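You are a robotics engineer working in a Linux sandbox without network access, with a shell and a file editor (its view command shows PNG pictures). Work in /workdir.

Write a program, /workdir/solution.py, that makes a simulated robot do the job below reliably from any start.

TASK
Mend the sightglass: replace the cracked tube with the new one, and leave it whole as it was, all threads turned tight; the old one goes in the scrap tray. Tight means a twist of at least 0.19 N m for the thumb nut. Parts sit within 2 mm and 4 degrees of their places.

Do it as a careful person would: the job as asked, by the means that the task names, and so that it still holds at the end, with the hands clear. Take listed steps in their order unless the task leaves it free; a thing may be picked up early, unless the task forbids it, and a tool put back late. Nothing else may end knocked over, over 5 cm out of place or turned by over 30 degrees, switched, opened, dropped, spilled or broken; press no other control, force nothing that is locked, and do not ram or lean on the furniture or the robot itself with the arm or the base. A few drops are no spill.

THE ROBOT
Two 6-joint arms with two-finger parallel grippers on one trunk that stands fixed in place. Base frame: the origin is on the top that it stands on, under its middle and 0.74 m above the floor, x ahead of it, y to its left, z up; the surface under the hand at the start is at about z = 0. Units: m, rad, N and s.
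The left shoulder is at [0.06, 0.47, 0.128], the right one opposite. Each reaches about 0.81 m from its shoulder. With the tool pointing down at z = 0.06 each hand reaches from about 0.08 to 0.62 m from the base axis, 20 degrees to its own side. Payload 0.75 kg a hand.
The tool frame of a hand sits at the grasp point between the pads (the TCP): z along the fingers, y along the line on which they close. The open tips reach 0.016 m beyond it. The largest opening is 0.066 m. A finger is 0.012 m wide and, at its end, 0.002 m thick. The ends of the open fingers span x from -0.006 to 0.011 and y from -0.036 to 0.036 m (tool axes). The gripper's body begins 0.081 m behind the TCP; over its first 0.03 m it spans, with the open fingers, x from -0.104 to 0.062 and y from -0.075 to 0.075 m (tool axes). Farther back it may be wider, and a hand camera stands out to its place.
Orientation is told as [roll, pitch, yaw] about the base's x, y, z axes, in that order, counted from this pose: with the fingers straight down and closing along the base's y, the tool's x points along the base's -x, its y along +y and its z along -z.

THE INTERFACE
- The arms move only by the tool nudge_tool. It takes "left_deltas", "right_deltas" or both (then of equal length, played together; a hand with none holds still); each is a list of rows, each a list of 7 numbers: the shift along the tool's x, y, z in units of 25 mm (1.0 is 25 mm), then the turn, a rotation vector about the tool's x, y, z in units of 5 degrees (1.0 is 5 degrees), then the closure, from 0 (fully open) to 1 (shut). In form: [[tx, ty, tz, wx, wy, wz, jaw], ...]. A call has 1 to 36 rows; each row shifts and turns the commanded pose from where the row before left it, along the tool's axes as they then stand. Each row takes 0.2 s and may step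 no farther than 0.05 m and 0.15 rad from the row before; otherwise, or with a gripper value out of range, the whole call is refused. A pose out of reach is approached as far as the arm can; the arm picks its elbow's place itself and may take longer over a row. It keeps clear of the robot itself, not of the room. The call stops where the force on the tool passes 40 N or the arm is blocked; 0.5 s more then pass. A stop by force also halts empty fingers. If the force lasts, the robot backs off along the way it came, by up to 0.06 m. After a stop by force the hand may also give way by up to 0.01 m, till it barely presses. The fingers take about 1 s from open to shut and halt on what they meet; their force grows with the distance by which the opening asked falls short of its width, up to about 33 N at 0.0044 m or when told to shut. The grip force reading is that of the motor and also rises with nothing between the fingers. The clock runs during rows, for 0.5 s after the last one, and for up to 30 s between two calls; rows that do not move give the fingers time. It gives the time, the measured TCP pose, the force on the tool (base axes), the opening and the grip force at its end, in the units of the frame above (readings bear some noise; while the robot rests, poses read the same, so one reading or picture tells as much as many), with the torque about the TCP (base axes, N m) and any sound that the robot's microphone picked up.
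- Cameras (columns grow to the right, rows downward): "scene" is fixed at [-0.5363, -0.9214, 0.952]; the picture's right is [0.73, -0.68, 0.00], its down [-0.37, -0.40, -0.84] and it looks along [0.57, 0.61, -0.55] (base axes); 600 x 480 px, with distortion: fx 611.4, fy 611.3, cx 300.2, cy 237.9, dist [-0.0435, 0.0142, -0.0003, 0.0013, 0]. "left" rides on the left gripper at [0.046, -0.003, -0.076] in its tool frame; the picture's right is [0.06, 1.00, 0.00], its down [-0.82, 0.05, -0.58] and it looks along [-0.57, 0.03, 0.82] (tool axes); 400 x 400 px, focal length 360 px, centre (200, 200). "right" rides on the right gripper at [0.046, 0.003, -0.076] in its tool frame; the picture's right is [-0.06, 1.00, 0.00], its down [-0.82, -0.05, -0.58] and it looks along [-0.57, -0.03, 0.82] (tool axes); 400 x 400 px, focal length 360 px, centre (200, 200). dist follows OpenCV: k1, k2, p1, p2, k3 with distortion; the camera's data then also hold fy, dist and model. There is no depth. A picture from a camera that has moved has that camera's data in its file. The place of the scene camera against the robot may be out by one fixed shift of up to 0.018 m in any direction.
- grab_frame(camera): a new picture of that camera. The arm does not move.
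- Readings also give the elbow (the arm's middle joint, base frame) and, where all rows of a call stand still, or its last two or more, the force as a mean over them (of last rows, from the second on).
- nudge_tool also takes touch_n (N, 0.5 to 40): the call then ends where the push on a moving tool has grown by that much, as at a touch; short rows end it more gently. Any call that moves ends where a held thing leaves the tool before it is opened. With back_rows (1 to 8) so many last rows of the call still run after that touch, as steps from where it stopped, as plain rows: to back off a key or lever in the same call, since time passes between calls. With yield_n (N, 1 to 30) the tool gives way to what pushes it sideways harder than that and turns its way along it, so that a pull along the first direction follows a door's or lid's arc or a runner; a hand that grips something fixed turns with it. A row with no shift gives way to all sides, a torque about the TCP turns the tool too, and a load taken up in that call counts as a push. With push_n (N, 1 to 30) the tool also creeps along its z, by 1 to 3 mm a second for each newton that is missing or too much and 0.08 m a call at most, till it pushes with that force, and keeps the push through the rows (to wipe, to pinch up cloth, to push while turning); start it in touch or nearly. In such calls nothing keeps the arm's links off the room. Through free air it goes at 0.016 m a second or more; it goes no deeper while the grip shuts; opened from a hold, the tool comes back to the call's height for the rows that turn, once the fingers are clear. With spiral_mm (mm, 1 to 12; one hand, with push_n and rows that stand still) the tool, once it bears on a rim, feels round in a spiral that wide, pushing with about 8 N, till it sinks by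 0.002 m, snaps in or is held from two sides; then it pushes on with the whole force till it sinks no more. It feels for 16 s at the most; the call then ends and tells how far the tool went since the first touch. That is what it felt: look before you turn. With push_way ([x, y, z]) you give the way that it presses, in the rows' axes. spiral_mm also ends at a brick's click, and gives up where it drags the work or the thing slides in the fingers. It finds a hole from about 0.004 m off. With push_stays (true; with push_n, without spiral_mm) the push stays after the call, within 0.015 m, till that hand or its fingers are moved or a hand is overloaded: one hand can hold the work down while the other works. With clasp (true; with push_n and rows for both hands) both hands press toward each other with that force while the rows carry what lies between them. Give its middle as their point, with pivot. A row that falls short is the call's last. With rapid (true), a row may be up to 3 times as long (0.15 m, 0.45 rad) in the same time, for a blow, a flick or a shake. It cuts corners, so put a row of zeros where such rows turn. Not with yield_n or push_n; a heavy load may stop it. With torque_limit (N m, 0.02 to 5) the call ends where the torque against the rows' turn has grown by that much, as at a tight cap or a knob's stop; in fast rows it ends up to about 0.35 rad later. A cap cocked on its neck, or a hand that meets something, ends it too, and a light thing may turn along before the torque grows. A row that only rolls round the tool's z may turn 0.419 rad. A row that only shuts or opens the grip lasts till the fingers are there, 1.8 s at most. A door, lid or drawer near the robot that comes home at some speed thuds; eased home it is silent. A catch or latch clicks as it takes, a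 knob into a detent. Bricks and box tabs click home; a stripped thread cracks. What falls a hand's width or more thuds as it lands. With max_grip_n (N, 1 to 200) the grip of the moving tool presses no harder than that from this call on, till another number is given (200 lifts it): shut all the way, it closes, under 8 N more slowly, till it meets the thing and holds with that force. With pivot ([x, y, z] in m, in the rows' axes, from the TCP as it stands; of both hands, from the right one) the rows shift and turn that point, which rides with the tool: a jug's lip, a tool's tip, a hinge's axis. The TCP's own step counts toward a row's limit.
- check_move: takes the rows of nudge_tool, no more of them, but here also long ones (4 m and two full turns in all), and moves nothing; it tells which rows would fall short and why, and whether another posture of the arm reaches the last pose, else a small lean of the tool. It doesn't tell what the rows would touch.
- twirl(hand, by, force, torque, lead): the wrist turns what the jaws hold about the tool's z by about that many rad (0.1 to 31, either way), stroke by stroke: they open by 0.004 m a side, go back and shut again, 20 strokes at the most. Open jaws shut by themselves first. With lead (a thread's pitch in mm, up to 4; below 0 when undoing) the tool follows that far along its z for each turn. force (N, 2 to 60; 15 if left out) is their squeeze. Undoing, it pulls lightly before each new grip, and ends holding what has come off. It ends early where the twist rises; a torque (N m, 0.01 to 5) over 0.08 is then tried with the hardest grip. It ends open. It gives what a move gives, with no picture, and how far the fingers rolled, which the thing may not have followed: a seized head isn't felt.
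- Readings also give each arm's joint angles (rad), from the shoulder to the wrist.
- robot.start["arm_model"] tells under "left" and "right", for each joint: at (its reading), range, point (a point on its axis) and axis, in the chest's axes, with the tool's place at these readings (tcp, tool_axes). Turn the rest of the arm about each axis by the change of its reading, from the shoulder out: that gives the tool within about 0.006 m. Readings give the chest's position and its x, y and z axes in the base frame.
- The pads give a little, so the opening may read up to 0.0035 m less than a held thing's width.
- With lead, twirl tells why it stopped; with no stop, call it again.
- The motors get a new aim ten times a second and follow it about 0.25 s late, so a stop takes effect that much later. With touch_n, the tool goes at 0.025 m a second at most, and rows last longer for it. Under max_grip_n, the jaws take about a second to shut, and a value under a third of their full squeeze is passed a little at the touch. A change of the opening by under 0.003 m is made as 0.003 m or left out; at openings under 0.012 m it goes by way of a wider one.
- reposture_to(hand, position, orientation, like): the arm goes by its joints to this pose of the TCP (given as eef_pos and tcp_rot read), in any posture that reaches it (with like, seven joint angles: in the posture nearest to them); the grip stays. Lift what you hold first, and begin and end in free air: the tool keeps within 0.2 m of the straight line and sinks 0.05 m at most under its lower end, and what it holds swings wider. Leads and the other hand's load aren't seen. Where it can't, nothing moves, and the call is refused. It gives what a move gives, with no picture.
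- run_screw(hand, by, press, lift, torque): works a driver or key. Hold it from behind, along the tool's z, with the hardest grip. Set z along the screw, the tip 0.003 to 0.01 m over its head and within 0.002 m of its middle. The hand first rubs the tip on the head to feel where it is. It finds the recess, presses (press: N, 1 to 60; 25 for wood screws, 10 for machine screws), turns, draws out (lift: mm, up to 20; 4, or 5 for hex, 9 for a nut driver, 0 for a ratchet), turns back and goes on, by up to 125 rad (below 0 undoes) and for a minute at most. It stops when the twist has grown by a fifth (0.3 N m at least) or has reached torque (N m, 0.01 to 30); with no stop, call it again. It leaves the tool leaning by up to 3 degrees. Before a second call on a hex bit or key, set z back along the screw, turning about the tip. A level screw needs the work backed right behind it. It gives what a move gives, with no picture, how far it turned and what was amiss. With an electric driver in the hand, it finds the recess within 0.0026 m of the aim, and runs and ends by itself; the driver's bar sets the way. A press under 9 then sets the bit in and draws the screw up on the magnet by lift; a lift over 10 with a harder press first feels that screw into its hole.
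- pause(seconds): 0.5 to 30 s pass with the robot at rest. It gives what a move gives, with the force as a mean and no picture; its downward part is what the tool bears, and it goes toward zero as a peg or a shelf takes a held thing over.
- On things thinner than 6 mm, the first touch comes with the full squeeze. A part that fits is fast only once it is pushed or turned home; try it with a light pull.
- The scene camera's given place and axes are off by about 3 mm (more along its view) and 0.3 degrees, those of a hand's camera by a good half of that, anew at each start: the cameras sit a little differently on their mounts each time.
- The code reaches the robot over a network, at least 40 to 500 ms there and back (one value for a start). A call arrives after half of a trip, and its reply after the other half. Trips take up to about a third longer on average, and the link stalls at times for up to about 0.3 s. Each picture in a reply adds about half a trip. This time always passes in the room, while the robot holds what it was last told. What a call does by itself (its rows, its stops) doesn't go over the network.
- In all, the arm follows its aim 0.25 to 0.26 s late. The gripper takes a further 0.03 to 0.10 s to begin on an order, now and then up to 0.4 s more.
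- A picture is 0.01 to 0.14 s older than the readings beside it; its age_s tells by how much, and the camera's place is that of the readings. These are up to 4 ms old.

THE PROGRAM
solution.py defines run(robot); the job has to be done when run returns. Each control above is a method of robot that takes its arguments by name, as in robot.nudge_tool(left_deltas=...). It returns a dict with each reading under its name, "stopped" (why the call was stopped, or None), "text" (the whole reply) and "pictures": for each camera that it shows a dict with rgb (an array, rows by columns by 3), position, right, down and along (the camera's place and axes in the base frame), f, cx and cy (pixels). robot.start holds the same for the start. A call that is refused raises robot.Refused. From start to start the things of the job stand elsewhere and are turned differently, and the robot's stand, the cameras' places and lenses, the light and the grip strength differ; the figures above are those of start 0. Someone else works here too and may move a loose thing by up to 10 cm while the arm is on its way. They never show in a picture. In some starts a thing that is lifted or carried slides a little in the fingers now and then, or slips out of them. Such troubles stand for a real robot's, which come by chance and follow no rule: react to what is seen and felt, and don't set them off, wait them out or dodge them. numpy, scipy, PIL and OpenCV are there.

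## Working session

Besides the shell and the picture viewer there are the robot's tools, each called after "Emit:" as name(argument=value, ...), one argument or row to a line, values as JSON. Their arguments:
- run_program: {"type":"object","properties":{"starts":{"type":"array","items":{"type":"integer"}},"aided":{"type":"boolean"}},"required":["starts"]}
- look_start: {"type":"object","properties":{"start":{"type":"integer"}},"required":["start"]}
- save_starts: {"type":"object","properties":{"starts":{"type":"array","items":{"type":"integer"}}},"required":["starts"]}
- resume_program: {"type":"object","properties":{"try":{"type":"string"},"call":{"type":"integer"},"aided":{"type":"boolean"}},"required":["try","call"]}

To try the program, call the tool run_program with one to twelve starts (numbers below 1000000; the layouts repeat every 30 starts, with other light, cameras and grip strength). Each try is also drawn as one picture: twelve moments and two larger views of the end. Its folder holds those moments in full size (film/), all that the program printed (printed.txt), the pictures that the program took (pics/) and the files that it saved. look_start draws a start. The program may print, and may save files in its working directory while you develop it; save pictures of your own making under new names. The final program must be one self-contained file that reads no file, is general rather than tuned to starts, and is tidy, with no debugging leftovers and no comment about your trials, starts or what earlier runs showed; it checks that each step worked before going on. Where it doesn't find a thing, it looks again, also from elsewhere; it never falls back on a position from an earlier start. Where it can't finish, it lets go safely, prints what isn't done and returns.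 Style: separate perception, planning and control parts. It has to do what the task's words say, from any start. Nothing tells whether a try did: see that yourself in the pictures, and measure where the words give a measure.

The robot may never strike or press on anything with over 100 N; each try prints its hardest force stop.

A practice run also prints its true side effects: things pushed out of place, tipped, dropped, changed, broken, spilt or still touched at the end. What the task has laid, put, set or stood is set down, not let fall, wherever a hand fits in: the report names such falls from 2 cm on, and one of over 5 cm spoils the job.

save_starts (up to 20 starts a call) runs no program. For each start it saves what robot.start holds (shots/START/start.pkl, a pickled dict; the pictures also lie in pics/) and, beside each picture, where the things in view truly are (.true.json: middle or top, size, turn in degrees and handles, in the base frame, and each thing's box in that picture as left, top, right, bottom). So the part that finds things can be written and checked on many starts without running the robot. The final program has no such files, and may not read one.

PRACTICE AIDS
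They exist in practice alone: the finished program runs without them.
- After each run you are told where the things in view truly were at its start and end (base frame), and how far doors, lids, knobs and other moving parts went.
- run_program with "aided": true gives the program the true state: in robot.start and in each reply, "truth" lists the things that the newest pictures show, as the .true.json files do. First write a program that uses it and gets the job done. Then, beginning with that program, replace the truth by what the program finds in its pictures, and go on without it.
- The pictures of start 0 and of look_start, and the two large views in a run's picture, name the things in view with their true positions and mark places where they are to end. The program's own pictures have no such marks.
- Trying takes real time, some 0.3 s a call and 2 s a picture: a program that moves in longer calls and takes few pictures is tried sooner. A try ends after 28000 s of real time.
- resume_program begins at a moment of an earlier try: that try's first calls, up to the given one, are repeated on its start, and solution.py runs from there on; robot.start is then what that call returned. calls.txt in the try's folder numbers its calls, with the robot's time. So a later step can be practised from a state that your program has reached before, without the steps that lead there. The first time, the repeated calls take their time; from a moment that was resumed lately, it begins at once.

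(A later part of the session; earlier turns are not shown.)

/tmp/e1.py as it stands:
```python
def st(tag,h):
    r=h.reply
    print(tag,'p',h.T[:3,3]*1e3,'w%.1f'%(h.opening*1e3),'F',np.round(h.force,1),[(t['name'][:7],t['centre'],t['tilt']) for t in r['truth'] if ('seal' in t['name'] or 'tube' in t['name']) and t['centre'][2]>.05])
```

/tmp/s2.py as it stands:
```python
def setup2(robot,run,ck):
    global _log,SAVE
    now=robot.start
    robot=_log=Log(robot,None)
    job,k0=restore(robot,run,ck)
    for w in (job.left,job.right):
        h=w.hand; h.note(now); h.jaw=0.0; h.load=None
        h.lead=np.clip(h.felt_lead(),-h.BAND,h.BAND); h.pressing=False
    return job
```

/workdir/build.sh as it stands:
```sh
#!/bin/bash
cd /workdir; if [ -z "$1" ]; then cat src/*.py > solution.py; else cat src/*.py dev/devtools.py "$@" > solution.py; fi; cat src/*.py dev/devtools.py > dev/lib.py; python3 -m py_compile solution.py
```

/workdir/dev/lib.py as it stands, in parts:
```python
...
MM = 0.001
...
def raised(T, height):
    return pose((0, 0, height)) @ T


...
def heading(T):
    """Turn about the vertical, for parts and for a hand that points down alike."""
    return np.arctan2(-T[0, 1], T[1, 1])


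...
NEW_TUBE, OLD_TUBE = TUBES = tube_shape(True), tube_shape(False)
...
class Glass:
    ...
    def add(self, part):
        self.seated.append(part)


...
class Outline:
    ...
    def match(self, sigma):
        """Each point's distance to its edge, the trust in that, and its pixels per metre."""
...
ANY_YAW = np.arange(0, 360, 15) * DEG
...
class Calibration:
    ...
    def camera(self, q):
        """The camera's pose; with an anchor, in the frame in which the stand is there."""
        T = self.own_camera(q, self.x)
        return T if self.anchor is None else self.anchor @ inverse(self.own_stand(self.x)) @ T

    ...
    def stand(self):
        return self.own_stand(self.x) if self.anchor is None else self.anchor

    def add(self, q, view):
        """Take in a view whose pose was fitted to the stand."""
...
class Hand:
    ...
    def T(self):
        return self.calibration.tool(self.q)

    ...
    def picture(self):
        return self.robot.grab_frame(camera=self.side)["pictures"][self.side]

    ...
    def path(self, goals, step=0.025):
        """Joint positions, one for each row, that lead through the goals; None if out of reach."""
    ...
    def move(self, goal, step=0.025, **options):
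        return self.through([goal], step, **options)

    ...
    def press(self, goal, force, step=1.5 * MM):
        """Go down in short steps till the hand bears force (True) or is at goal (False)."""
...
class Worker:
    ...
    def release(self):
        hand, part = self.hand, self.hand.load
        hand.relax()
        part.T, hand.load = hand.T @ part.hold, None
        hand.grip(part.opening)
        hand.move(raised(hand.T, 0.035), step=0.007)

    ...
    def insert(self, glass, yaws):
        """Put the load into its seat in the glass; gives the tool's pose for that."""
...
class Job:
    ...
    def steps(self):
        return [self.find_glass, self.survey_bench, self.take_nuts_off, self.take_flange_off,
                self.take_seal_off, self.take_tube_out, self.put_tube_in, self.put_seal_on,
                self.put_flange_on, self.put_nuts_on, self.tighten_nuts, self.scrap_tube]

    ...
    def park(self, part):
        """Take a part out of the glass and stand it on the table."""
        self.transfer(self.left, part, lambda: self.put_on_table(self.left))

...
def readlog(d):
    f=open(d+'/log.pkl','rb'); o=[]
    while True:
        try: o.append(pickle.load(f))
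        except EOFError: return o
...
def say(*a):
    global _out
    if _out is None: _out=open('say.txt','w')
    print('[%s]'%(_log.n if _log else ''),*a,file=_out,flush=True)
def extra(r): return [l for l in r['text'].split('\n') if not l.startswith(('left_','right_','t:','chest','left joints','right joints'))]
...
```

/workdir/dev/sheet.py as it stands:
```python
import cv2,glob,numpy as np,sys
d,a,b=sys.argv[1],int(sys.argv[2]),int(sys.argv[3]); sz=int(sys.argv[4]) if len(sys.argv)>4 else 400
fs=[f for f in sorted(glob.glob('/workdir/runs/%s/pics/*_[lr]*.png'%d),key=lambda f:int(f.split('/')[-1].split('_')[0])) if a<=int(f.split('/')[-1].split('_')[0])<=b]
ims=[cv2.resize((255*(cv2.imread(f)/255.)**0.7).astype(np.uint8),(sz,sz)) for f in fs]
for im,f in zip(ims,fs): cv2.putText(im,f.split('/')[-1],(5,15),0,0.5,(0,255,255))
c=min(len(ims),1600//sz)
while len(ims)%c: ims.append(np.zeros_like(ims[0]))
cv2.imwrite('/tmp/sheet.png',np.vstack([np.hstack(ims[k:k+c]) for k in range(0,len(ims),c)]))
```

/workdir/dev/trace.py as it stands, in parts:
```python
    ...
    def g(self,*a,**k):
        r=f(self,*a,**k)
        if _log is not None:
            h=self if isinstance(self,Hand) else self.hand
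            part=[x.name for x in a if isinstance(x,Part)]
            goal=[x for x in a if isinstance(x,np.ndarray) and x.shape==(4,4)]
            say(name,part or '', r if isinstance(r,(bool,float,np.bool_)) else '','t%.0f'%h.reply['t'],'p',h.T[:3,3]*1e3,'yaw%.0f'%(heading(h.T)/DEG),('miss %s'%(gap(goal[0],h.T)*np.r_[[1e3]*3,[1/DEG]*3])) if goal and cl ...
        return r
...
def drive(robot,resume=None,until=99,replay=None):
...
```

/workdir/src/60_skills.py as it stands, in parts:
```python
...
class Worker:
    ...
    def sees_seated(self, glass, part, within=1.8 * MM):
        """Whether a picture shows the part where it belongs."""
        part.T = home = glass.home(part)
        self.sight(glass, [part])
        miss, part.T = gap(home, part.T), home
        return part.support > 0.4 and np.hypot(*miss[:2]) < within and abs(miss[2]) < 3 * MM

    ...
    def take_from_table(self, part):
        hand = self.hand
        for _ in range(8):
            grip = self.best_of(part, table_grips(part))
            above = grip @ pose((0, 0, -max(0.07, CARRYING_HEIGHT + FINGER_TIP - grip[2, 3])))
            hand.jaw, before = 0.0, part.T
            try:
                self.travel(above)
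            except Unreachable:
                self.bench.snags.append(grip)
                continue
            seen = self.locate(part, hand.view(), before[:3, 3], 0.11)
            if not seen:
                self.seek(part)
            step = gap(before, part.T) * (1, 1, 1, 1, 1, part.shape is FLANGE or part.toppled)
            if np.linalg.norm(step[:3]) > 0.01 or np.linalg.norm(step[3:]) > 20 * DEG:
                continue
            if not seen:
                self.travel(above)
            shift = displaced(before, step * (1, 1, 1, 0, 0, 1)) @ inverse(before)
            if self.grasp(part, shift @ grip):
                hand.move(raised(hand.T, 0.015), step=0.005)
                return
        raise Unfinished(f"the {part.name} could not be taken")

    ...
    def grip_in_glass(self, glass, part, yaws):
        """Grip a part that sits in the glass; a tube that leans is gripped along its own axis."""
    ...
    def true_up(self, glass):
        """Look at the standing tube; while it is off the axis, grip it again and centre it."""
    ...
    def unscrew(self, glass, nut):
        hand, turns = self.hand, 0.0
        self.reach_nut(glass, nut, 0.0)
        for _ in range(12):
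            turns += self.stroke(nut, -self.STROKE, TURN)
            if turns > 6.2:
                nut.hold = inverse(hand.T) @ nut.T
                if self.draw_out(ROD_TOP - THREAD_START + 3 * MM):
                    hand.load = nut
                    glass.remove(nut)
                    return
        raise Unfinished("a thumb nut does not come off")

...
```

```bash
cd /workdir; python3 - <<'E'
def sub(f,a,b):
    s=open(f).read(); assert s.count(a)==1,(f,a,s.count(a)); open(f,'w').write(s.replace(a,b))
sub('src/60_skills.py','''        for _ in range(8):
            self.grip_in_glass(glass, tube, yaws)''','''        for _ in range(12):
            self.grip_in_glass(glass, tube, yaws)''')
E
cat > /tmp/e4.py <<'E'
def run(robot):
    job=setup2(robot,'163_start365',423); g=job.glass; left=job.left; seal=g.upper_seal
    g.add(seal); left.hand.jaw=1-.04/.066
    print(left.sees_seated(g,seal)); job.park(seal); left.true_up(g)
    for s in (job.put_seal_on,job.put_flange_on):
        say('=====',s.__name__); s()
    print(''.join(l[:160] for l in open('say.txt') if 'FAILED' in l or 'NOTE' in l or '====' in l or 'CENTRE' in l))
E
./build.sh dev/trace.py /tmp/s2.py /tmp/e1.py /tmp/e4.py
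```

```text
(no output)
```

Emit:
resume_program(
  try="162_start365",
  call=483,
  aided=true,
)

```text
start 365: the program crashed; ended at 1015 s after 88 calls; force stops 0; side effects: none; picture: runs/166_start365/film.png
truly, at the start (base frame, m): new tube middle [0.015, 0.102, 0.038], turned 33.0 degrees; top flange middle [0.17, 0.11, 0.152], turned -90.0 degrees; thumb nut middle [0.214, 0.11, 0.164], turned -90.0 degrees; thumb nut middle [0.148, 0.148, 0.164], turned -90.0 degrees; thumb nut middle [0.148, 0.072, 0.164], turned -90.0 degrees; cracked tube middle [0.17, 0.11, 0.099], turned -90.0 degrees; scrap tray top [0.198, -0.226, 0.004], turned -66.0 degrees; leaflet middle [0.453, 0.317, 0.133], turned -81.0 degrees; scrap tray middle [0.198, -0.226, 0.02], turned -66.0 degrees
truly, at the end (base frame, m): 
False
Traceback (most recent call last):
  File "solution.py", line 2592, in run
    print(left.sees_seated(g,seal)); job.park(seal); left.true_up(g)
                                                     ~~~~~~~~~~~~^^^
  File "solution.py", line 1952, in true_up
    self.grip_in_glass(glass, tube, glass.rod_yaws)
    ~~~~~~~~~~~~~~~~~~^^^^^^^^^^^^^^^^^^^^^^^^^^^^^
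  File "solution.py", line 1776, in grip_in_glass
    raise Unfinished(f"the {part.name} could not be gripped")
<run_path>.Unfinished: the new tube could not be gripped
```

```bash
cd /workdir; cat runs/166_start365/say.txt | grep -v "fit find_hold\|fit find_lean" | cut -c1-200; python3 dev/sheet.py 166_start365 0 2000 400
```

```text
[424]   fit sight b:0.68/255 new_tub:0.53/161 upper_s:0.81/202 view[ 0.28 -0.09 -0.03 -0.02 -0.03  0.  ] body[ 0.88 -2.38 -0.2  -0.05  0.04 -0.  ]
[424] CENTRE sees_seated upper seal [  0.88  -2.38 128.8 ] 0.81/202 handz 184.8 Fz-5 TRUE [0.171, 0.108] foot 0.129 tilt 180
[424] NOTE seated upper seal False 0.81 TRUE [0.171, 0.108] foot 0.129 tilt 180
[428]   fit sight b:0.74/185 new_tub:0.57/84 upper_s:0.83/171 view[ 0.39  0.11 -0.14 -0.03  0.04  0.05] body[ 0.6  -2.19  0.01  0.05  0.05  0.  ]
[437] descend  True t895 p [172.59  83.94 151.53] yaw-150 miss [-0.01 -0.36 -0.59  0.04 -0.08 -0.03] w22.4 Fz3 Tz0.03 
[438] grasp ['upper seal'] True t896 p [172.08  84.41 150.37] yaw-150  w6.2 Fz4 Tz0.02 TRUE [0.17, 0.108] foot 0.128 tilt 177
[444] draw_out  True t905 p [172.26  85.27 171.96] yaw-150  w6.2 Fz-4 Tz-0.05 TRUE [0.171, 0.108] foot 0.15 tilt 177
[448]   hold upper seal [-0.16  0.81  1.4  -0.72  0.28 -0.  ] 
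[452] descend  True t921 p [-128.84  200.82   53.55] yaw165 miss [-0.12  0.28 -0.89  0.38 -0.08 -0.01] w6.2 Fz4 Tz-0.05 TRUE [-0.116, 0.22] foot 0.032 tilt 178
[456] descend  True t928 p [-129.14  200.     26.48] yaw165 miss [-0.42 -0.53 -0.96 -0.27 -0.01 -0.32] w6.2 Fz2 Tz0.01 TRUE [-0.117, 0.219] foot 0.004 tilt 178
[461] press  True t935 p [-130.09  200.4    20.34] yaw165 miss [-1.38 -0.13 19.89 -0.1   0.31  0.08] w5.9 Fz17 Tz0.07 TRUE [-0.118, 0.22] foot 0.0 tilt 180
[464] release   t940 p [-130.58  200.67   54.97] yaw165  w22.0 Fz-6 Tz0.02 
[464] set_down  True t940 p [-130.58  200.67   54.97] yaw165  w22.0 Fz-6 Tz0.02 
[468]   fit sight b:0.73/295 new_tub:0.29/289 view[ 0.01 -0.4   0.48 -0.    0.02  0.02] body[ 1.1  -0.47 -0.31 -0.47  0.32  0.  ]
[468] CENTRE sees_seated new tube [ 1.1  -0.47 60.69] 0.29/289 handz 172.2 Fz3 TRUE [0.22, -0.014] foot 0.0 tilt 0
[468] NOTE seated new tube False 0.29 TRUE [0.22, -0.014] foot 0.0 tilt 0
[472]   fit sight b:0.73/276 new_tub:0.29/259 view[ 0.35 -0.25  0.11 -0.01  0.01 -0.01] body[ 1.15 -0.38 -0.05 -0.32  0.16  0.  ]
[472] NOTE leaning None 0.2942886416034061
[479] descend  True t964 p [165.48 107.09 136.33] yaw-120 miss [ 0.04  0.01  0.51 -0.16  0.1   0.1 ] w58.1 Fz-5 Tz-0.02 
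[482] grasp ['new tube'] False t970 p [165.65 107.33 186.13] yaw-120  w57.4 Fz-5 Tz-0.06 TRUE [0.22, -0.014] foot 0.0 tilt 0
[486]   fit sight b:0.70/273 new_tub:0.30/251 view[ 0.32  0.04  0.06 -0.07  0.06  0.03] body[ 0.42 -0.66 -0.21 -0.04  0.32  0.  ]
[486] NOTE leaning None 0.2973457226444897
[491] descend  True t982 p [165.87 107.09 134.62] yaw-120 miss [-0.22  0.48 -0.85  0.29  0.07 -0.02] w58.1 Fz-2 Tz0.00 
[494] grasp ['new tube'] False t988 p [166.33 108.69 183.23] yaw-120  w57.6 Fz-5 Tz-0.02 TRUE [0.22, -0.014] foot 0.0 tilt 0
[498]   fit sight b:0.73/267 new_tub:0.31/252 view[ 0.2   0.02  0.37 -0.03  0.02  0.06] body[-0.13 -0.16 -0.3  -0.04  0.43  0.  ]
[498] NOTE leaning None 0.3078075000090277
[508] descend  True t1009 p [165.71 106.6  134.51] yaw-120 miss [-0.61  0.02 -0.27 -0.17 -0.03  0.12] w57.6 Fz5 Tz0.00 
[511] grasp ['new tube'] False t1015 p [164.55 107.37 183.99] yaw-120  w57.4 Fz-5 Tz0.00 TRUE [0.22, -0.014] foot 0.0 tilt 0
```

View /tmp/sheet.png

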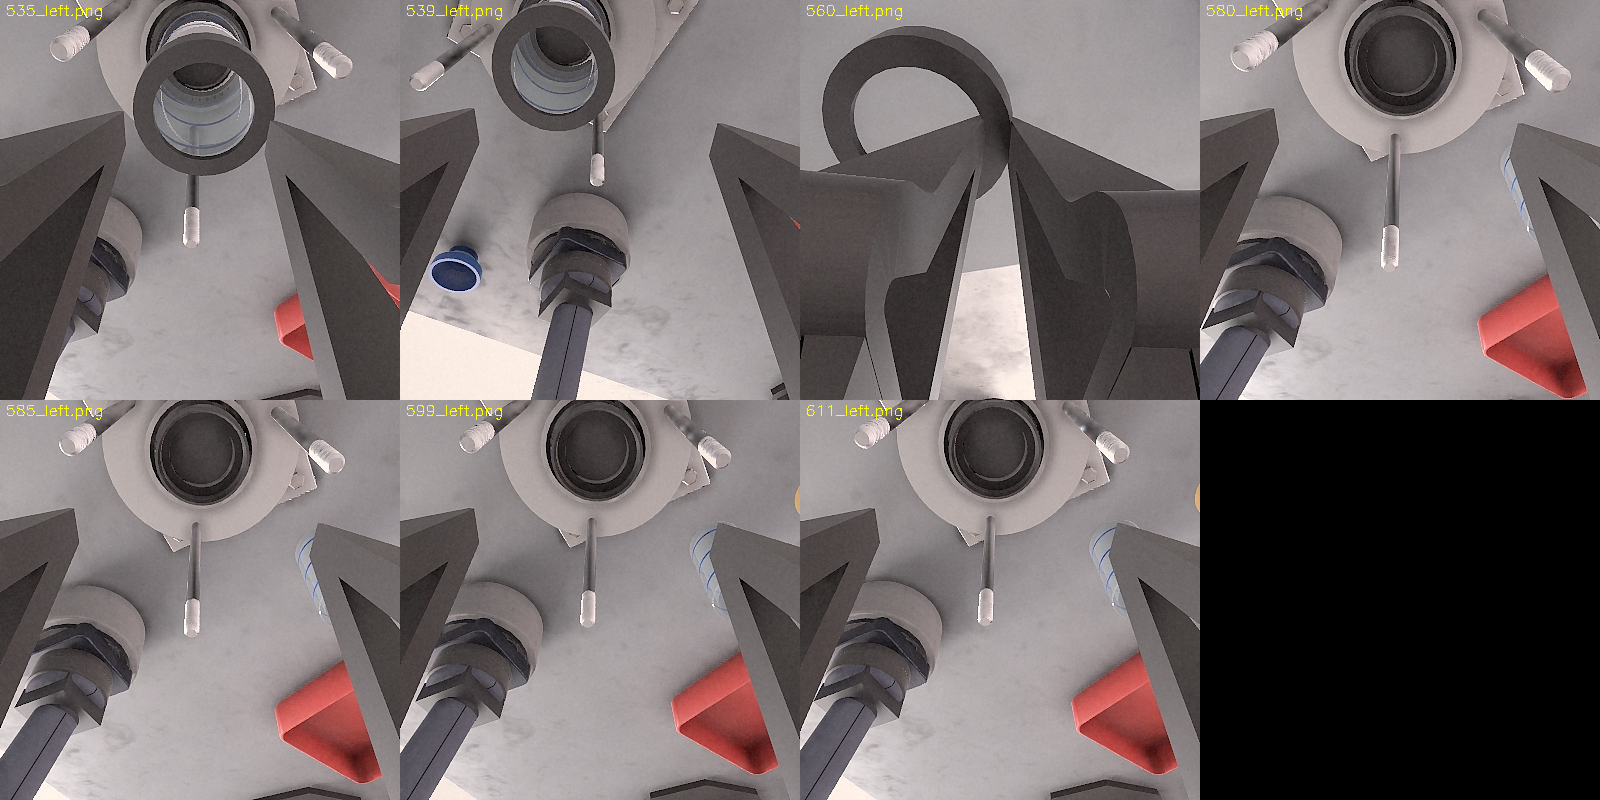

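```bash
cd /workdir; python3 - <<'E'
import sys; sys.path.insert(0,'/workdir/dev')
from lib import *
L=readlog('/workdir/runs/166_start365'); last=None
for n,(nm,k,r) in enumerate(L[:48]):
    if nm in('nudge_tool','grab_frame') and 'truth' in r:
        s=[(t['name'][:5],t['centre'],t['tilt']) for t in r['truth'] if ('seal' in t['name'] or 'new' in t['name'])]
        print(n+423,nm[:5],r.get('left_width'),s,[x for x in extra(r) if x.strip()][:3] if nm=='nudge_tool' else '')
E
```

```text
424 grab_ None [('rubbe', [0.171, 0.109, 0.063], 0), ('new t', [0.171, 0.109, 0.099], 0), ('rubbe', [0.171, 0.108, 0.134], 180)] 
427 nudge 0.0658 [('rubbe', [0.171, 0.109, 0.063], 0), ('new t', [0.171, 0.109, 0.099], 0), ('rubbe', [0.171, 0.108, 0.134], 180)] []
428 grab_ None [('rubbe', [0.171, 0.109, 0.063], 0), ('new t', [0.171, 0.109, 0.099], 0), ('rubbe', [0.171, 0.108, 0.134], 180)] 
429 nudge 0.0224 [('rubbe', [0.171, 0.109, 0.063], 0), ('new t', [0.171, 0.109, 0.099], 0), ('rubbe', [0.171, 0.108, 0.134], 180)] []
430 nudge 0.0224 [('rubbe', [0.171, 0.109, 0.063], 0), ('new t', [0.171, 0.109, 0.099], 0), ('rubbe', [0.171, 0.108, 0.134], 180)] []
431 nudge 0.0224 [('rubbe', [0.171, 0.109, 0.063], 0), ('new t', [0.171, 0.109, 0.099], 0), ('rubbe', [0.171, 0.108, 0.134], 180)] []
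432 nudge 0.0224 [('rubbe', [0.171, 0.109, 0.063], 0), ('new t', [0.171, 0.109, 0.099], 0), ('rubbe', [0.171, 0.108, 0.134], 180)] []
433 nudge 0.0224 [('rubbe', [0.171, 0.109, 0.063], 0), ('new t', [0.171, 0.109, 0.099], 0), ('rubbe', [0.171, 0.108, 0.134], 180)] []
434 nudge 0.0224 [('rubbe', [0.171, 0.109, 0.063], 0), ('new t', [0.171, 0.109, 0.099], 0), ('rubbe', [0.171, 0.108, 0.134], 180)] []
435 nudge 0.0224 [('rubbe', [0.171, 0.109, 0.063], 0), ('new t', [0.171, 0.109, 0.099], 0), ('rubbe', [0.171, 0.108, 0.134], 180)] []
436 nudge 0.0224 [('rubbe', [0.171, 0.109, 0.063], 0), ('new t', [0.171, 0.109, 0.099], 0), ('rubbe', [0.171, 0.108, 0.134], 180)] []
437 nudge 0.0224 [('rubbe', [0.171, 0.109, 0.063], 0), ('new t', [0.171, 0.109, 0.099], 0), ('rubbe', [0.171, 0.108, 0.134], 180)] []
438 nudge 0.0062 [('rubbe', [0.171, 0.109, 0.063], 0), ('new t', [0.171, 0.108, 0.099], 1), ('rubbe', [0.17, 0.108, 0.135], 177)] []
439 nudge 0.0062 [('rubbe', [0.17, 0.108, 0.064], 0), ('new t', [0.17, 0.107, 0.104], 2), ('rubbe', [0.171, 0.107, 0.14], 177)] []
440 nudge 0.0062 [('rubbe', [0.17, 0.108, 0.064], 0), ('new t', [0.171, 0.106, 0.106], 1), ('rubbe', [0.171, 0.107, 0.142], 177)] []
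441 nudge 0.0062 [('rubbe', [0.17, 0.108, 0.064], 0), ('new t', [0.17, 0.107, 0.11], 1), ('rubbe', [0.17, 0.108, 0.147], 177)] []
442 nudge 0.0062 [('rubbe', [0.17, 0.108, 0.064], 0), ('new t', [0.171, 0.107, 0.112], 1), ('rubbe', [0.171, 0.107, 0.149], 177)] []
443 nudge 0.0062 [('rubbe', [0.17, 0.108, 0.064], 0), ('new t', [0.17, 0.107, 0.118], 1), ('rubbe', [0.171, 0.107, 0.154], 177)] []
444 nudge 0.0062 [('rubbe', [0.17, 0.108, 0.064], 0), ('new t', [0.17, 0.108, 0.12], 1), ('rubbe', [0.171, 0.108, 0.157], 177)] []
447 nudge 0.0062 [('rubbe', [0.17, 0.108, 0.064], 0), ('new t', [0.22, -0.014, 0.038], 0), ('rubbe', [-0.114, 0.217, 0.06], 176)] []
448 grab_ None [('new t', [0.22, -0.014, 0.038], 0), ('rubbe', [-0.114, 0.217, 0.06], 176)] 
449 nudge 0.0062 [('new t', [0.22, -0.014, 0.038], 0), ('rubbe', [-0.115, 0.219, 0.052], 177)] []
450 nudge 0.0062 [('new t', [0.22, -0.014, 0.038], 0), ('rubbe', [-0.116, 0.22, 0.045], 178)] []
451 nudge 0.0062 [('new t', [0.22, -0.014, 0.038], 0), ('rubbe', [-0.116, 0.22, 0.041], 178)] []
452 nudge 0.0062 [('new t', [0.22, -0.014, 0.038], 0), ('rubbe', [-0.116, 0.22, 0.038], 178)] []
453 nudge 0.0062 [('new t', [0.22, -0.014, 0.038], 0), ('rubbe', [-0.117, 0.221, 0.025], 178)] []
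454 nudge 0.0062 [('new t', [0.22, -0.014, 0.038], 0), ('rubbe', [-0.116, 0.22, 0.018], 178)] []
455 nudge 0.0062 [('new t', [0.22, -0.014, 0.038], 0), ('rubbe', [-0.116, 0.22, 0.013], 178)] []
456 nudge 0.0062 [('new t', [0.22, -0.014, 0.038], 0), ('rubbe', [-0.117, 0.219, 0.011], 178)] []
457 nudge 0.0062 [('new t', [0.22, -0.014, 0.038], 0), ('rubbe', [-0.117, 0.221, 0.008], 179)] []
458 nudge 0.0062 [('new t', [0.22, -0.014, 0.038], 0), ('rubbe', [-0.116, 0.218, 0.008], 178)] []
459 nudge 0.0062 [('new t', [0.22, -0.014, 0.038], 0), ('rubbe', [-0.117, 0.219, 0.008], 178)] []
460 nudge 0.0062 [('new t', [0.22, -0.014, 0.038], 0), ('rubbe', [-0.118, 0.22, 0.006], 179)] []
461 nudge 0.0059 [('new t', [0.22, -0.014, 0.038], 0), ('rubbe', [-0.118, 0.22, 0.006], 180)] []
462 nudge 0.0059 [('new t', [0.22, -0.014, 0.038], 0), ('rubbe', [-0.118, 0.22, 0.006], 180)] []
463 nudge 0.022 [] []
464 nudge 0.022 [] []
467 nudge 0.066 [] []
468 grab_ None [('rubbe', [0.17, 0.108, 0.064], 0), ('new t', [0.22, -0.014, 0.038], 0)] 
```

View /workdir/runs/166_start365/film.png

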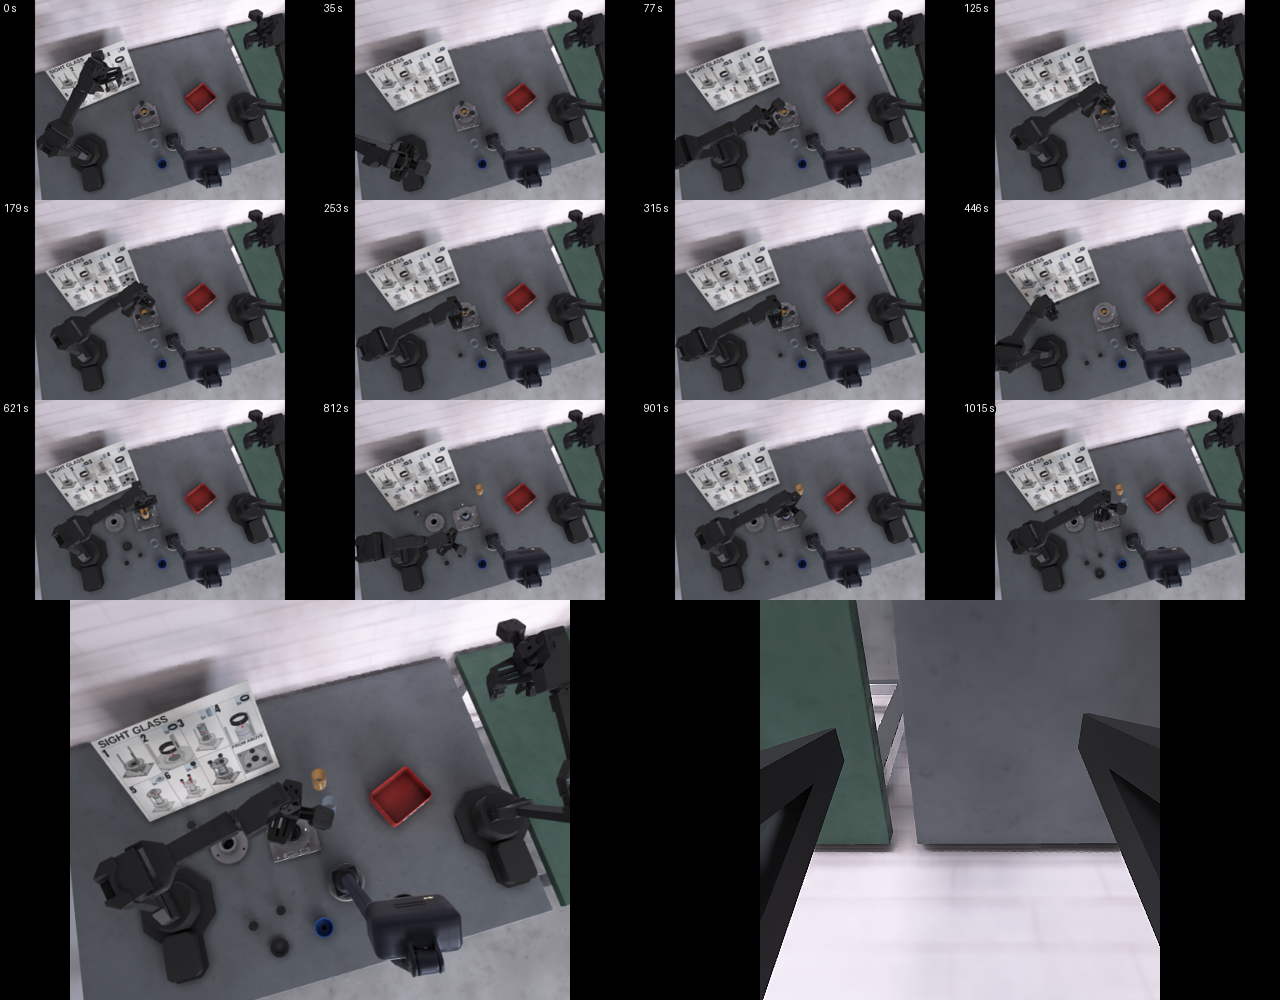

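```bash
cd /workdir; cat > /tmp/st3.py <<'E'
import sys,re,glob,os; sys.path.insert(0,'dev')
from lib import *
rows=[]
for f in sorted(glob.glob('runs/*/say.txt')):
    d=f[5:-8]
    if int(d[:3])<45: continue
    txt=open(f,errors='ignore').read()
    G=re.findall(r"\[(\d+)\] descend +True t\d+ p \[(.*?)\].*miss \[(.*?)\].*\n\[(\d+)\] grasp \['upper seal'\] (\w+) t\d+ p \[(.*?)\] yaw\S+ +w([\d.]+) Fz(-?\d+).*?(?:foot ([\d.]+) tilt (\d+))?\n",txt)
    if not G: continue
    n0=int(re.match(r'\[(\d+)\]',txt).group(1)); L=None
    for _,p0,miss,n,ok,p,w,fz,foot,tl in G:
        z=float(p.split()[2]); z0=float(p0.split()[2]); lift=None
        if z>100:
            L=L or readlog('runs/'+d); k=int(n)-n0
            k=next((i for i in range(max(0,k-3),min(len(L),k+3)) if abs(L[i][2].get('left_width',1)*1e3-float(w))<.06),k)
            zs=[t['centre'][2] for x in L[k:k+7] for t in x[2].get('truth',[]) if 'tube' in t['name'] and t['centre'][2]>.08]
            lift=max(zs)*1e3-99 if zs else None
        rows.append((z>100,float(w),z0,z,float(miss.split()[2]),ok,tl,lift,d))
for on in (True,False):
    R=sorted(r for r in rows if r[0]==on); print('glass' if on else 'table',len(R))
    from collections import Counter
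    print(sorted(Counter(r[1] for r in R).items()))
    if on:
        print('z after grip pct',np.percentile([r[3] for r in R],[0,5,25,50,75,95,100]),'before',np.percentile([r[2] for r in R],[0,5,25,50,75,95,100]))
        for r in R:
            if r[1]<6.75 or (r[7] or 0)>1.5 or r[3]>153.6 or r[3]<150.6: print(r[1:])
    else:
        print('z pct',np.percentile([r[3] for r in R],[0,5,25,50,75,95,100]))
        for r in R:
            if 4<r[1]<6.7: print(r[1:])
E
time python3 /tmp/st3.py
```

```text
glass 171
[(5.6, 1), (5.8, 1), (6.2, 1), (6.7, 1), (6.8, 53), (6.9, 56), (7.0, 56), (7.1, 1), (7.2, 1)]
z after grip pct [148.15 149.42 150.56 151.3  152.05 153.07 154.22] before [148.37 149.94 150.75 151.21 151.8  152.44 152.75]
(5.6, 148.78, 149.78, -0.6, 'True', '176', 32.0, '072_start185')
(5.8, 150.47, 150.36, -1.41, 'True', '176', 1.0, '107_start340')
(6.2, 151.53, 150.37, -0.59, 'True', '177', 21.0, '166_start365')
(6.7, 150.14, 150.26, -1.38, 'True', '178', 1.0, '090_start328')
(6.8, 149.37, 148.66, -1.66, 'True', '177', 1.0, '045_start107')
(6.8, 149.46, 148.28, -0.98, 'True', '178', 1.0, '048_start150')
(6.8, 149.83, 149.28, -0.91, 'True', '179', 0.0, '050_start176')
(6.8, 149.95, 150.43, -0.85, 'True', '179', 0.0, '048_start168')
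(6.8, 150.08, 149.39, -1.16, 'True', '179', 0.0, '086_start339')
(6.8, 150.39, 150.19, -1.35, 'True', '179', 1.0, '072_start183')
(6.8, 150.78, 149.89, -1.05, 'True', '180', 0.0, '155_start285')
(6.8, 151.04, 150.26, -0.14, 'True', '179', 0.0, '046_start125')
(6.8, 151.41, 150.38, -0.06, 'True', '179', 1.0, '079_start300')
(6.8, 151.68, 151.3, -0.25, 'True', '178', 2.0, '050_start182')
(6.8, 151.8, 153.62, 0.29, 'True', '179', 0.0, '075_start203')
(6.8, 151.89, 150.33, 1.01, 'True', '179', 1.0, '047_start148')
(6.8, 151.89, 152.39, 0.29, 'True', '179', 2.0, '163_start360')
(6.8, 152.29, 154.22, 0.32, 'True', '179', 0.0, '050_start179')
(6.9, 149.82, 149.45, -1.69, 'True', '178', 0.0, '082_start328')
(6.9, 150.13, 150.3, -0.5, 'True', '178', 0.0, '047_start149')
(6.9, 150.22, 150.51, -0.91, 'True', '179', 0.0, '046_start123')
(6.9, 150.34, 149.34, -0.83, 'True', '179', 1.0, '046_start121')
(6.9, 150.53, 150.31, -1.07, 'True', '179', 1.0, '124_start276')
(6.9, 150.59, 150.28, -0.65, 'True', '179', 0.0, '048_start170')
(6.9, 150.61, 149.74, -0.82, 'True', '179', 1.0, '072_start187')
(6.9, 150.64, 148.98, -0.58, 'True', '179', 0.0, '082_start336')
(6.9, 150.81, 150.52, -0.83, 'True', '178', 1.0, '064_start181')
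(6.9, 150.94, 150.16, -0.4, 'True', '179', 1.0, '155_start276')
(6.9, 151.08, 150.43, -0.81, 'True', '179', 0.0, '086_start341')
(6.9, 151.13, 150.58, -0.44, 'True', '178', 1.0, '066_start181')
(6.9, 151.28, 150.46, -0.47, 'True', '178', 1.0, '163_start297')
(6.9, 151.53, 149.98, -0.39, 'True', '180', 0.0, '080_start306')
(7.0, 148.37, 148.15, -2.57, 'True', '179', 0.0, '047_start105')
(7.0, 148.72, 148.92, -2.31, 'True', '179', 0.0, '045_start105')
(7.0, 149.98, 149.0, -1.03, 'True', '179', 1.0, '046_start128')
(7.0, 150.16, 150.55, -0.84, 'True', '179', 0.0, '046_start129')
(7.0, 150.21, 150.42, -1.47, 'True', '178', 0.0, '081_start323')
(7.0, 150.27, 149.86, -0.88, 'True', '180', 0.0, '048_start161')
(7.0, 150.31, 150.0, -1.18, 'True', '179', 0.0, '080_start309')
(7.0, 150.45, 150.48, -1.09, 'True', '179', 0.0, '163_start366')
(7.0, 150.62, 150.11, -0.36, 'True', '179', 0.0, '048_start105')
(7.0, 150.71, 150.12, -0.51, 'True', '180', 0.0, '047_start144')
(7.0, 150.72, 150.44, -0.25, 'True', '180', 0.0, '048_start163')
(7.0, 150.78, 149.89, -0.6, 'True', '179', 1.0, '086_start347')
(7.0, 150.9, 149.99, -0.82, 'True', '179', 0.0, '081_start322')
(7.0, 150.98, 149.97, -0.62, 'True', '179', 0.0, '075_start199')
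(7.0, 151.17, 150.26, -0.51, 'True', '179', 0.0, '080_start313')
(7.0, 151.27, 150.55, -0.32, 'True', '179', 0.0, '079_start208')
(7.0, 152.57, 153.86, 0.91, 'True', '180', 0.0, '079_start305')
table 283
[(0.7, 1), (0.8, 1), (1.1, 2), (1.2, 1), (1.3, 1), (1.5, 2), (1.6, 2), (1.9, 5), (2.0, 2), (2.2, 5), (2.3, 3), (5.5, 1), (5.7, 12), (5.8, 10), (5.9, 15), (6.0, 4), (6.1, 7), (6.2, 8), (6.3, 3), (6.4, 2), (6.5, 8), (6.6, 5), (6.7, 8), (6.8, 48), (6.9, 47), (7.0, 44), (7.1, 1), (21.6, 5), (21.8, 3), (21.9, 6), (22.0, 6), (22.1, 5), (22.2, 3), (22.3, 5), (22.4, 2)]
z pct [19.05 20.61 21.69 22.5  23.68 71.58 75.02]
(5.5, 23.91, 24.82, 1.15, 'True', '180', None, '081_start322')
(5.7, 20.43, 19.59, -0.55, 'True', '0', None, '097_start328')
(5.7, 21.59, 21.51, -1.17, 'True', '179', None, '079_start305')
(5.7, 21.67, 22.07, -0.01, 'True', '179', None, '086_start343')
(5.7, 21.67, 22.07, -0.01, 'True', '179', None, '098_start343')
(5.7, 21.67, 22.07, -0.01, 'True', '179', None, '100_start343')
(5.7, 22.24, 21.75, -0.72, 'True', '179', None, '163_start362')
(5.7, 22.39, 23.78, -0.61, 'True', '179', None, '111_start300')
(5.7, 22.55, 22.35, -0.23, 'True', '179', None, '165_start360')
(5.7, 22.83, 23.22, 0.12, 'True', '179', None, '072_start188')
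(5.7, 23.43, 23.42, 1.01, 'True', '179', None, '081_start324')
(5.7, 23.7, 24.63, 0.86, 'True', '179', None, '082_start336')
(5.7, 24.1, 24.4, 0.92, 'True', '179', None, '086_start341')
(5.8, 20.91, 20.61, -0.65, 'True', '177', None, '046_start127')
(5.8, 21.97, 21.61, -0.81, 'True', '179', None, '121_start325')
(5.8, 22.28, 22.09, -1.08, 'True', '179', None, '093_start328')
(5.8, 22.66, 22.35, 0.53, 'True', '179', None, '121_start325')
(5.8, 22.89, 22.51, -0.38, 'True', '180', None, '079_start209')
(5.8, 22.93, 22.72, 0.31, 'True', '178', None, '103_start325')
(5.8, 23.16, 25.06, 0.5, 'True', '179', None, '091_start325')
(5.8, 23.67, 23.97, 0.88, 'True', '179', None, '109_start325')
(5.8, 23.85, 23.38, 0.86, 'True', '179', None, '093_start328')
(5.8, 23.85, 24.04, 1.14, 'True', '179', None, '105_start325')
(5.9, 18.9, 19.13, -1.19, 'True', '0', None, '102_start315')
(5.9, 20.5, 20.59, -0.39, 'True', '179', None, '048_start163')
(5.9, 21.35, 20.66, -1.09, 'True', '179', None, '050_start172')
(5.9, 22.17, 21.55, -0.87, 'True', '179', None, '072_start186')
(5.9, 22.27, 22.07, -0.9, 'True', '179', None, '072_start192')
(5.9, 22.31, 21.32, -0.89, 'True', '179', None, '080_start309')
(5.9, 22.42, 22.61, -0.47, 'True', '179', None, '086_start348')
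(5.9, 22.72, 22.33, 0.07, 'True', '179', None, '047_start130')
(5.9, 22.73, 23.23, -0.12, 'True', '179', None, '072_start184')
(5.9, 22.84, 22.57, -0.52, 'True', '178', None, '163_start363')
(5.9, 23.02, 22.56, -0.56, 'True', '179', None, '079_start303')
(5.9, 23.03, 23.25, 0.75, 'True', '179', None, '050_start175')
(5.9, 23.06, 22.37, -0.06, 'True', '179', None, '161_start8')
(5.9, 23.82, 24.03, 0.82, 'True', '179', None, '072_start185')
(5.9, 24.55, 24.55, 1.36, 'True', '179', None, '072_start183')
(6.0, 20.89, 20.98, -1.52, 'True', '178', None, '046_start120')
(6.0, 21.75, 21.15, -0.85, 'True', '179', None, '086_start346')
(6.0, 23.12, 22.33, -0.73, 'True', '179', None, '075_start206')
(6.0, 23.53, 23.64, 0.3, 'True', '179', None, '097_start328')
(6.1, 20.69, 20.15, -0.96, 'True', '179', None, '048_start105')
(6.1, 20.92, 20.43, -0.84, 'True', '180', None, '075_start204')
(6.1, 21.77, 21.57, -1.11, 'True', '178', None, '106_start300')
(6.1, 22.09, 21.71, -0.9, 'True', '179', None, '093_start328')
(6.1, 22.89, 23.01, -0.05, 'True', '179', None, '079_start208')
(6.1, 23.08, 23.47, 0.04, 'True', '180', None, '090_start325')
(6.1, 23.25, 23.68, 0.19, 'True', '179', None, '090_start328')
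(6.2, 20.97, 21.07, -1.2, 'True', '180', None, '099_start340')
(6.2, 21.56, 20.77, -0.98, 'True', '180', None, '045_start107')
(6.2, 21.8, 21.2, -1.17, 'True', '180', None, '163_start365')
(6.2, 22.23, 20.89, -0.54, 'True', '179', None, '082_start332')
(6.2, 22.23, 22.41, -0.51, 'True', '179', None, '075_start205')
(6.2, 22.51, 22.31, -0.52, 'True', '180', None, '161_start3')
(6.2, 23.17, 22.78, 0.7, 'True', '179', None, '050_start174')
(6.2, 23.61, 23.62, -0.25, 'True', '180', None, '050_start182')
(6.3, 22.48, 22.29, -0.15, 'True', '180', None, '047_start147')
(6.3, 22.7, 21.75, -0.06, 'True', '180', None, '163_start368')
(6.3, 22.97, 23.26, -0.3, 'True', '180', None, '093_start328')
(6.4, 21.44, 20.03, 0.08, 'True', '180', None, '048_start161')
(6.4, 23.54, 23.97, -0.15, 'True', '180', None, '110_start315')
(6.5, 20.84, 21.03, -2.36, 'True', '179', None, '093_start328')
(6.5, 21.66, 21.26, 0.17, 'True', '180', None, '098_start343')
(6.5, 22.05, 22.04, -0.51, 'True', '180', None, '105_start325')
(6.5, 22.26, 22.55, -0.65, 'True', '180', None, '120_start300')
(6.5, 22.41, 21.36, -0.47, 'True', '180', None, '081_start325')
(6.5, 22.78, 22.18, -0.27, 'True', '180', None, '119_start209')
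(6.5, 22.89, 23.28, -0.35, 'True', '180', None, '093_start328')
(6.5, 24.14, 23.89, 0.72, 'True', '180', None, '101_start209')
(6.6, 21.59, 20.79, -1.17, 'True', '179', None, '112_start340')
(6.6, 21.76, 21.88, -0.64, 'True', '179', None, '108_start315')
(6.6, 22.12, 22.32, -0.84, 'True', '180', None, '093_start328')
(6.6, 22.19, 22.59, 0.11, 'True', '179', None, '091_start315')
(6.6, 22.27, 22.37, -0.14, 'True', '180', None, '102_start315')
real	0m13.758s
user	0m8.786s
sys	0m2.584s
```

```bash
cd /workdir; cat > /tmp/e5.py <<'E'
def cycle(job,yaws,out):
    w=job.left; h=w.hand; g=job.glass; seal=g.upper_seal
    w.grip_in_glass(g,seal,yaws); start=h.T
    def snap():
        p=h.picture(); tube=[t for t in _log.truth if 'tube' in t['name'] and t['centre'][2]>.08]
        out.append(dict(pic=p,cam=h.calibration.camera(h.q),T=h.T,hold=seal.hold,w=h.opening,lift=h.T[2,3]-start[2,3],stand=g.stand.T,new=g.tube.shape is NEW_TUBE,tube=tube and (tube[0]['centre'],tube[0]['tilt'])))
        say('NOTE snap lift %.1f w%.1f'%(out[-1]['lift']*1e3,h.opening*1e3),out[-1]['tube'])
        pickle.dump(out,open('snaps.pkl','wb'))
    snap()
    for z in (3,6.5): h.move(raised(start,z*MM),rest=2)
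    snap()
    h.move(raised(start,10*MM),rest=2); snap()
    h.press(raised(start,-3*MM),5)
    if h.T[2,3]>start[2,3]+3*MM: w.insert(g,[heading(start)])
    w.release(); g.add(seal)
    w.sees_seated(g,seal)
def run(robot):
    global SAVE
    SAVE=False
    job=drive(robot,until=3); out=[]
    try:
        for k in range(2): cycle(job,ANY_YAW[k::2],out)
        for s in job.steps()[4:8]: say('=====',s.__name__); s()
        for k in range(2): cycle(job,ANY_YAW[k::2],out)
    except Exception as e: say('FAILED',repr(e))
    print(''.join(l[:160] for l in open('say.txt') if 'FAILED' in l or ('NOTE' in l and 'snap' not in l and 'seek' not in l)))
E
./build.sh dev/trace.py /tmp/e5.py
```

```text
(no output)
```

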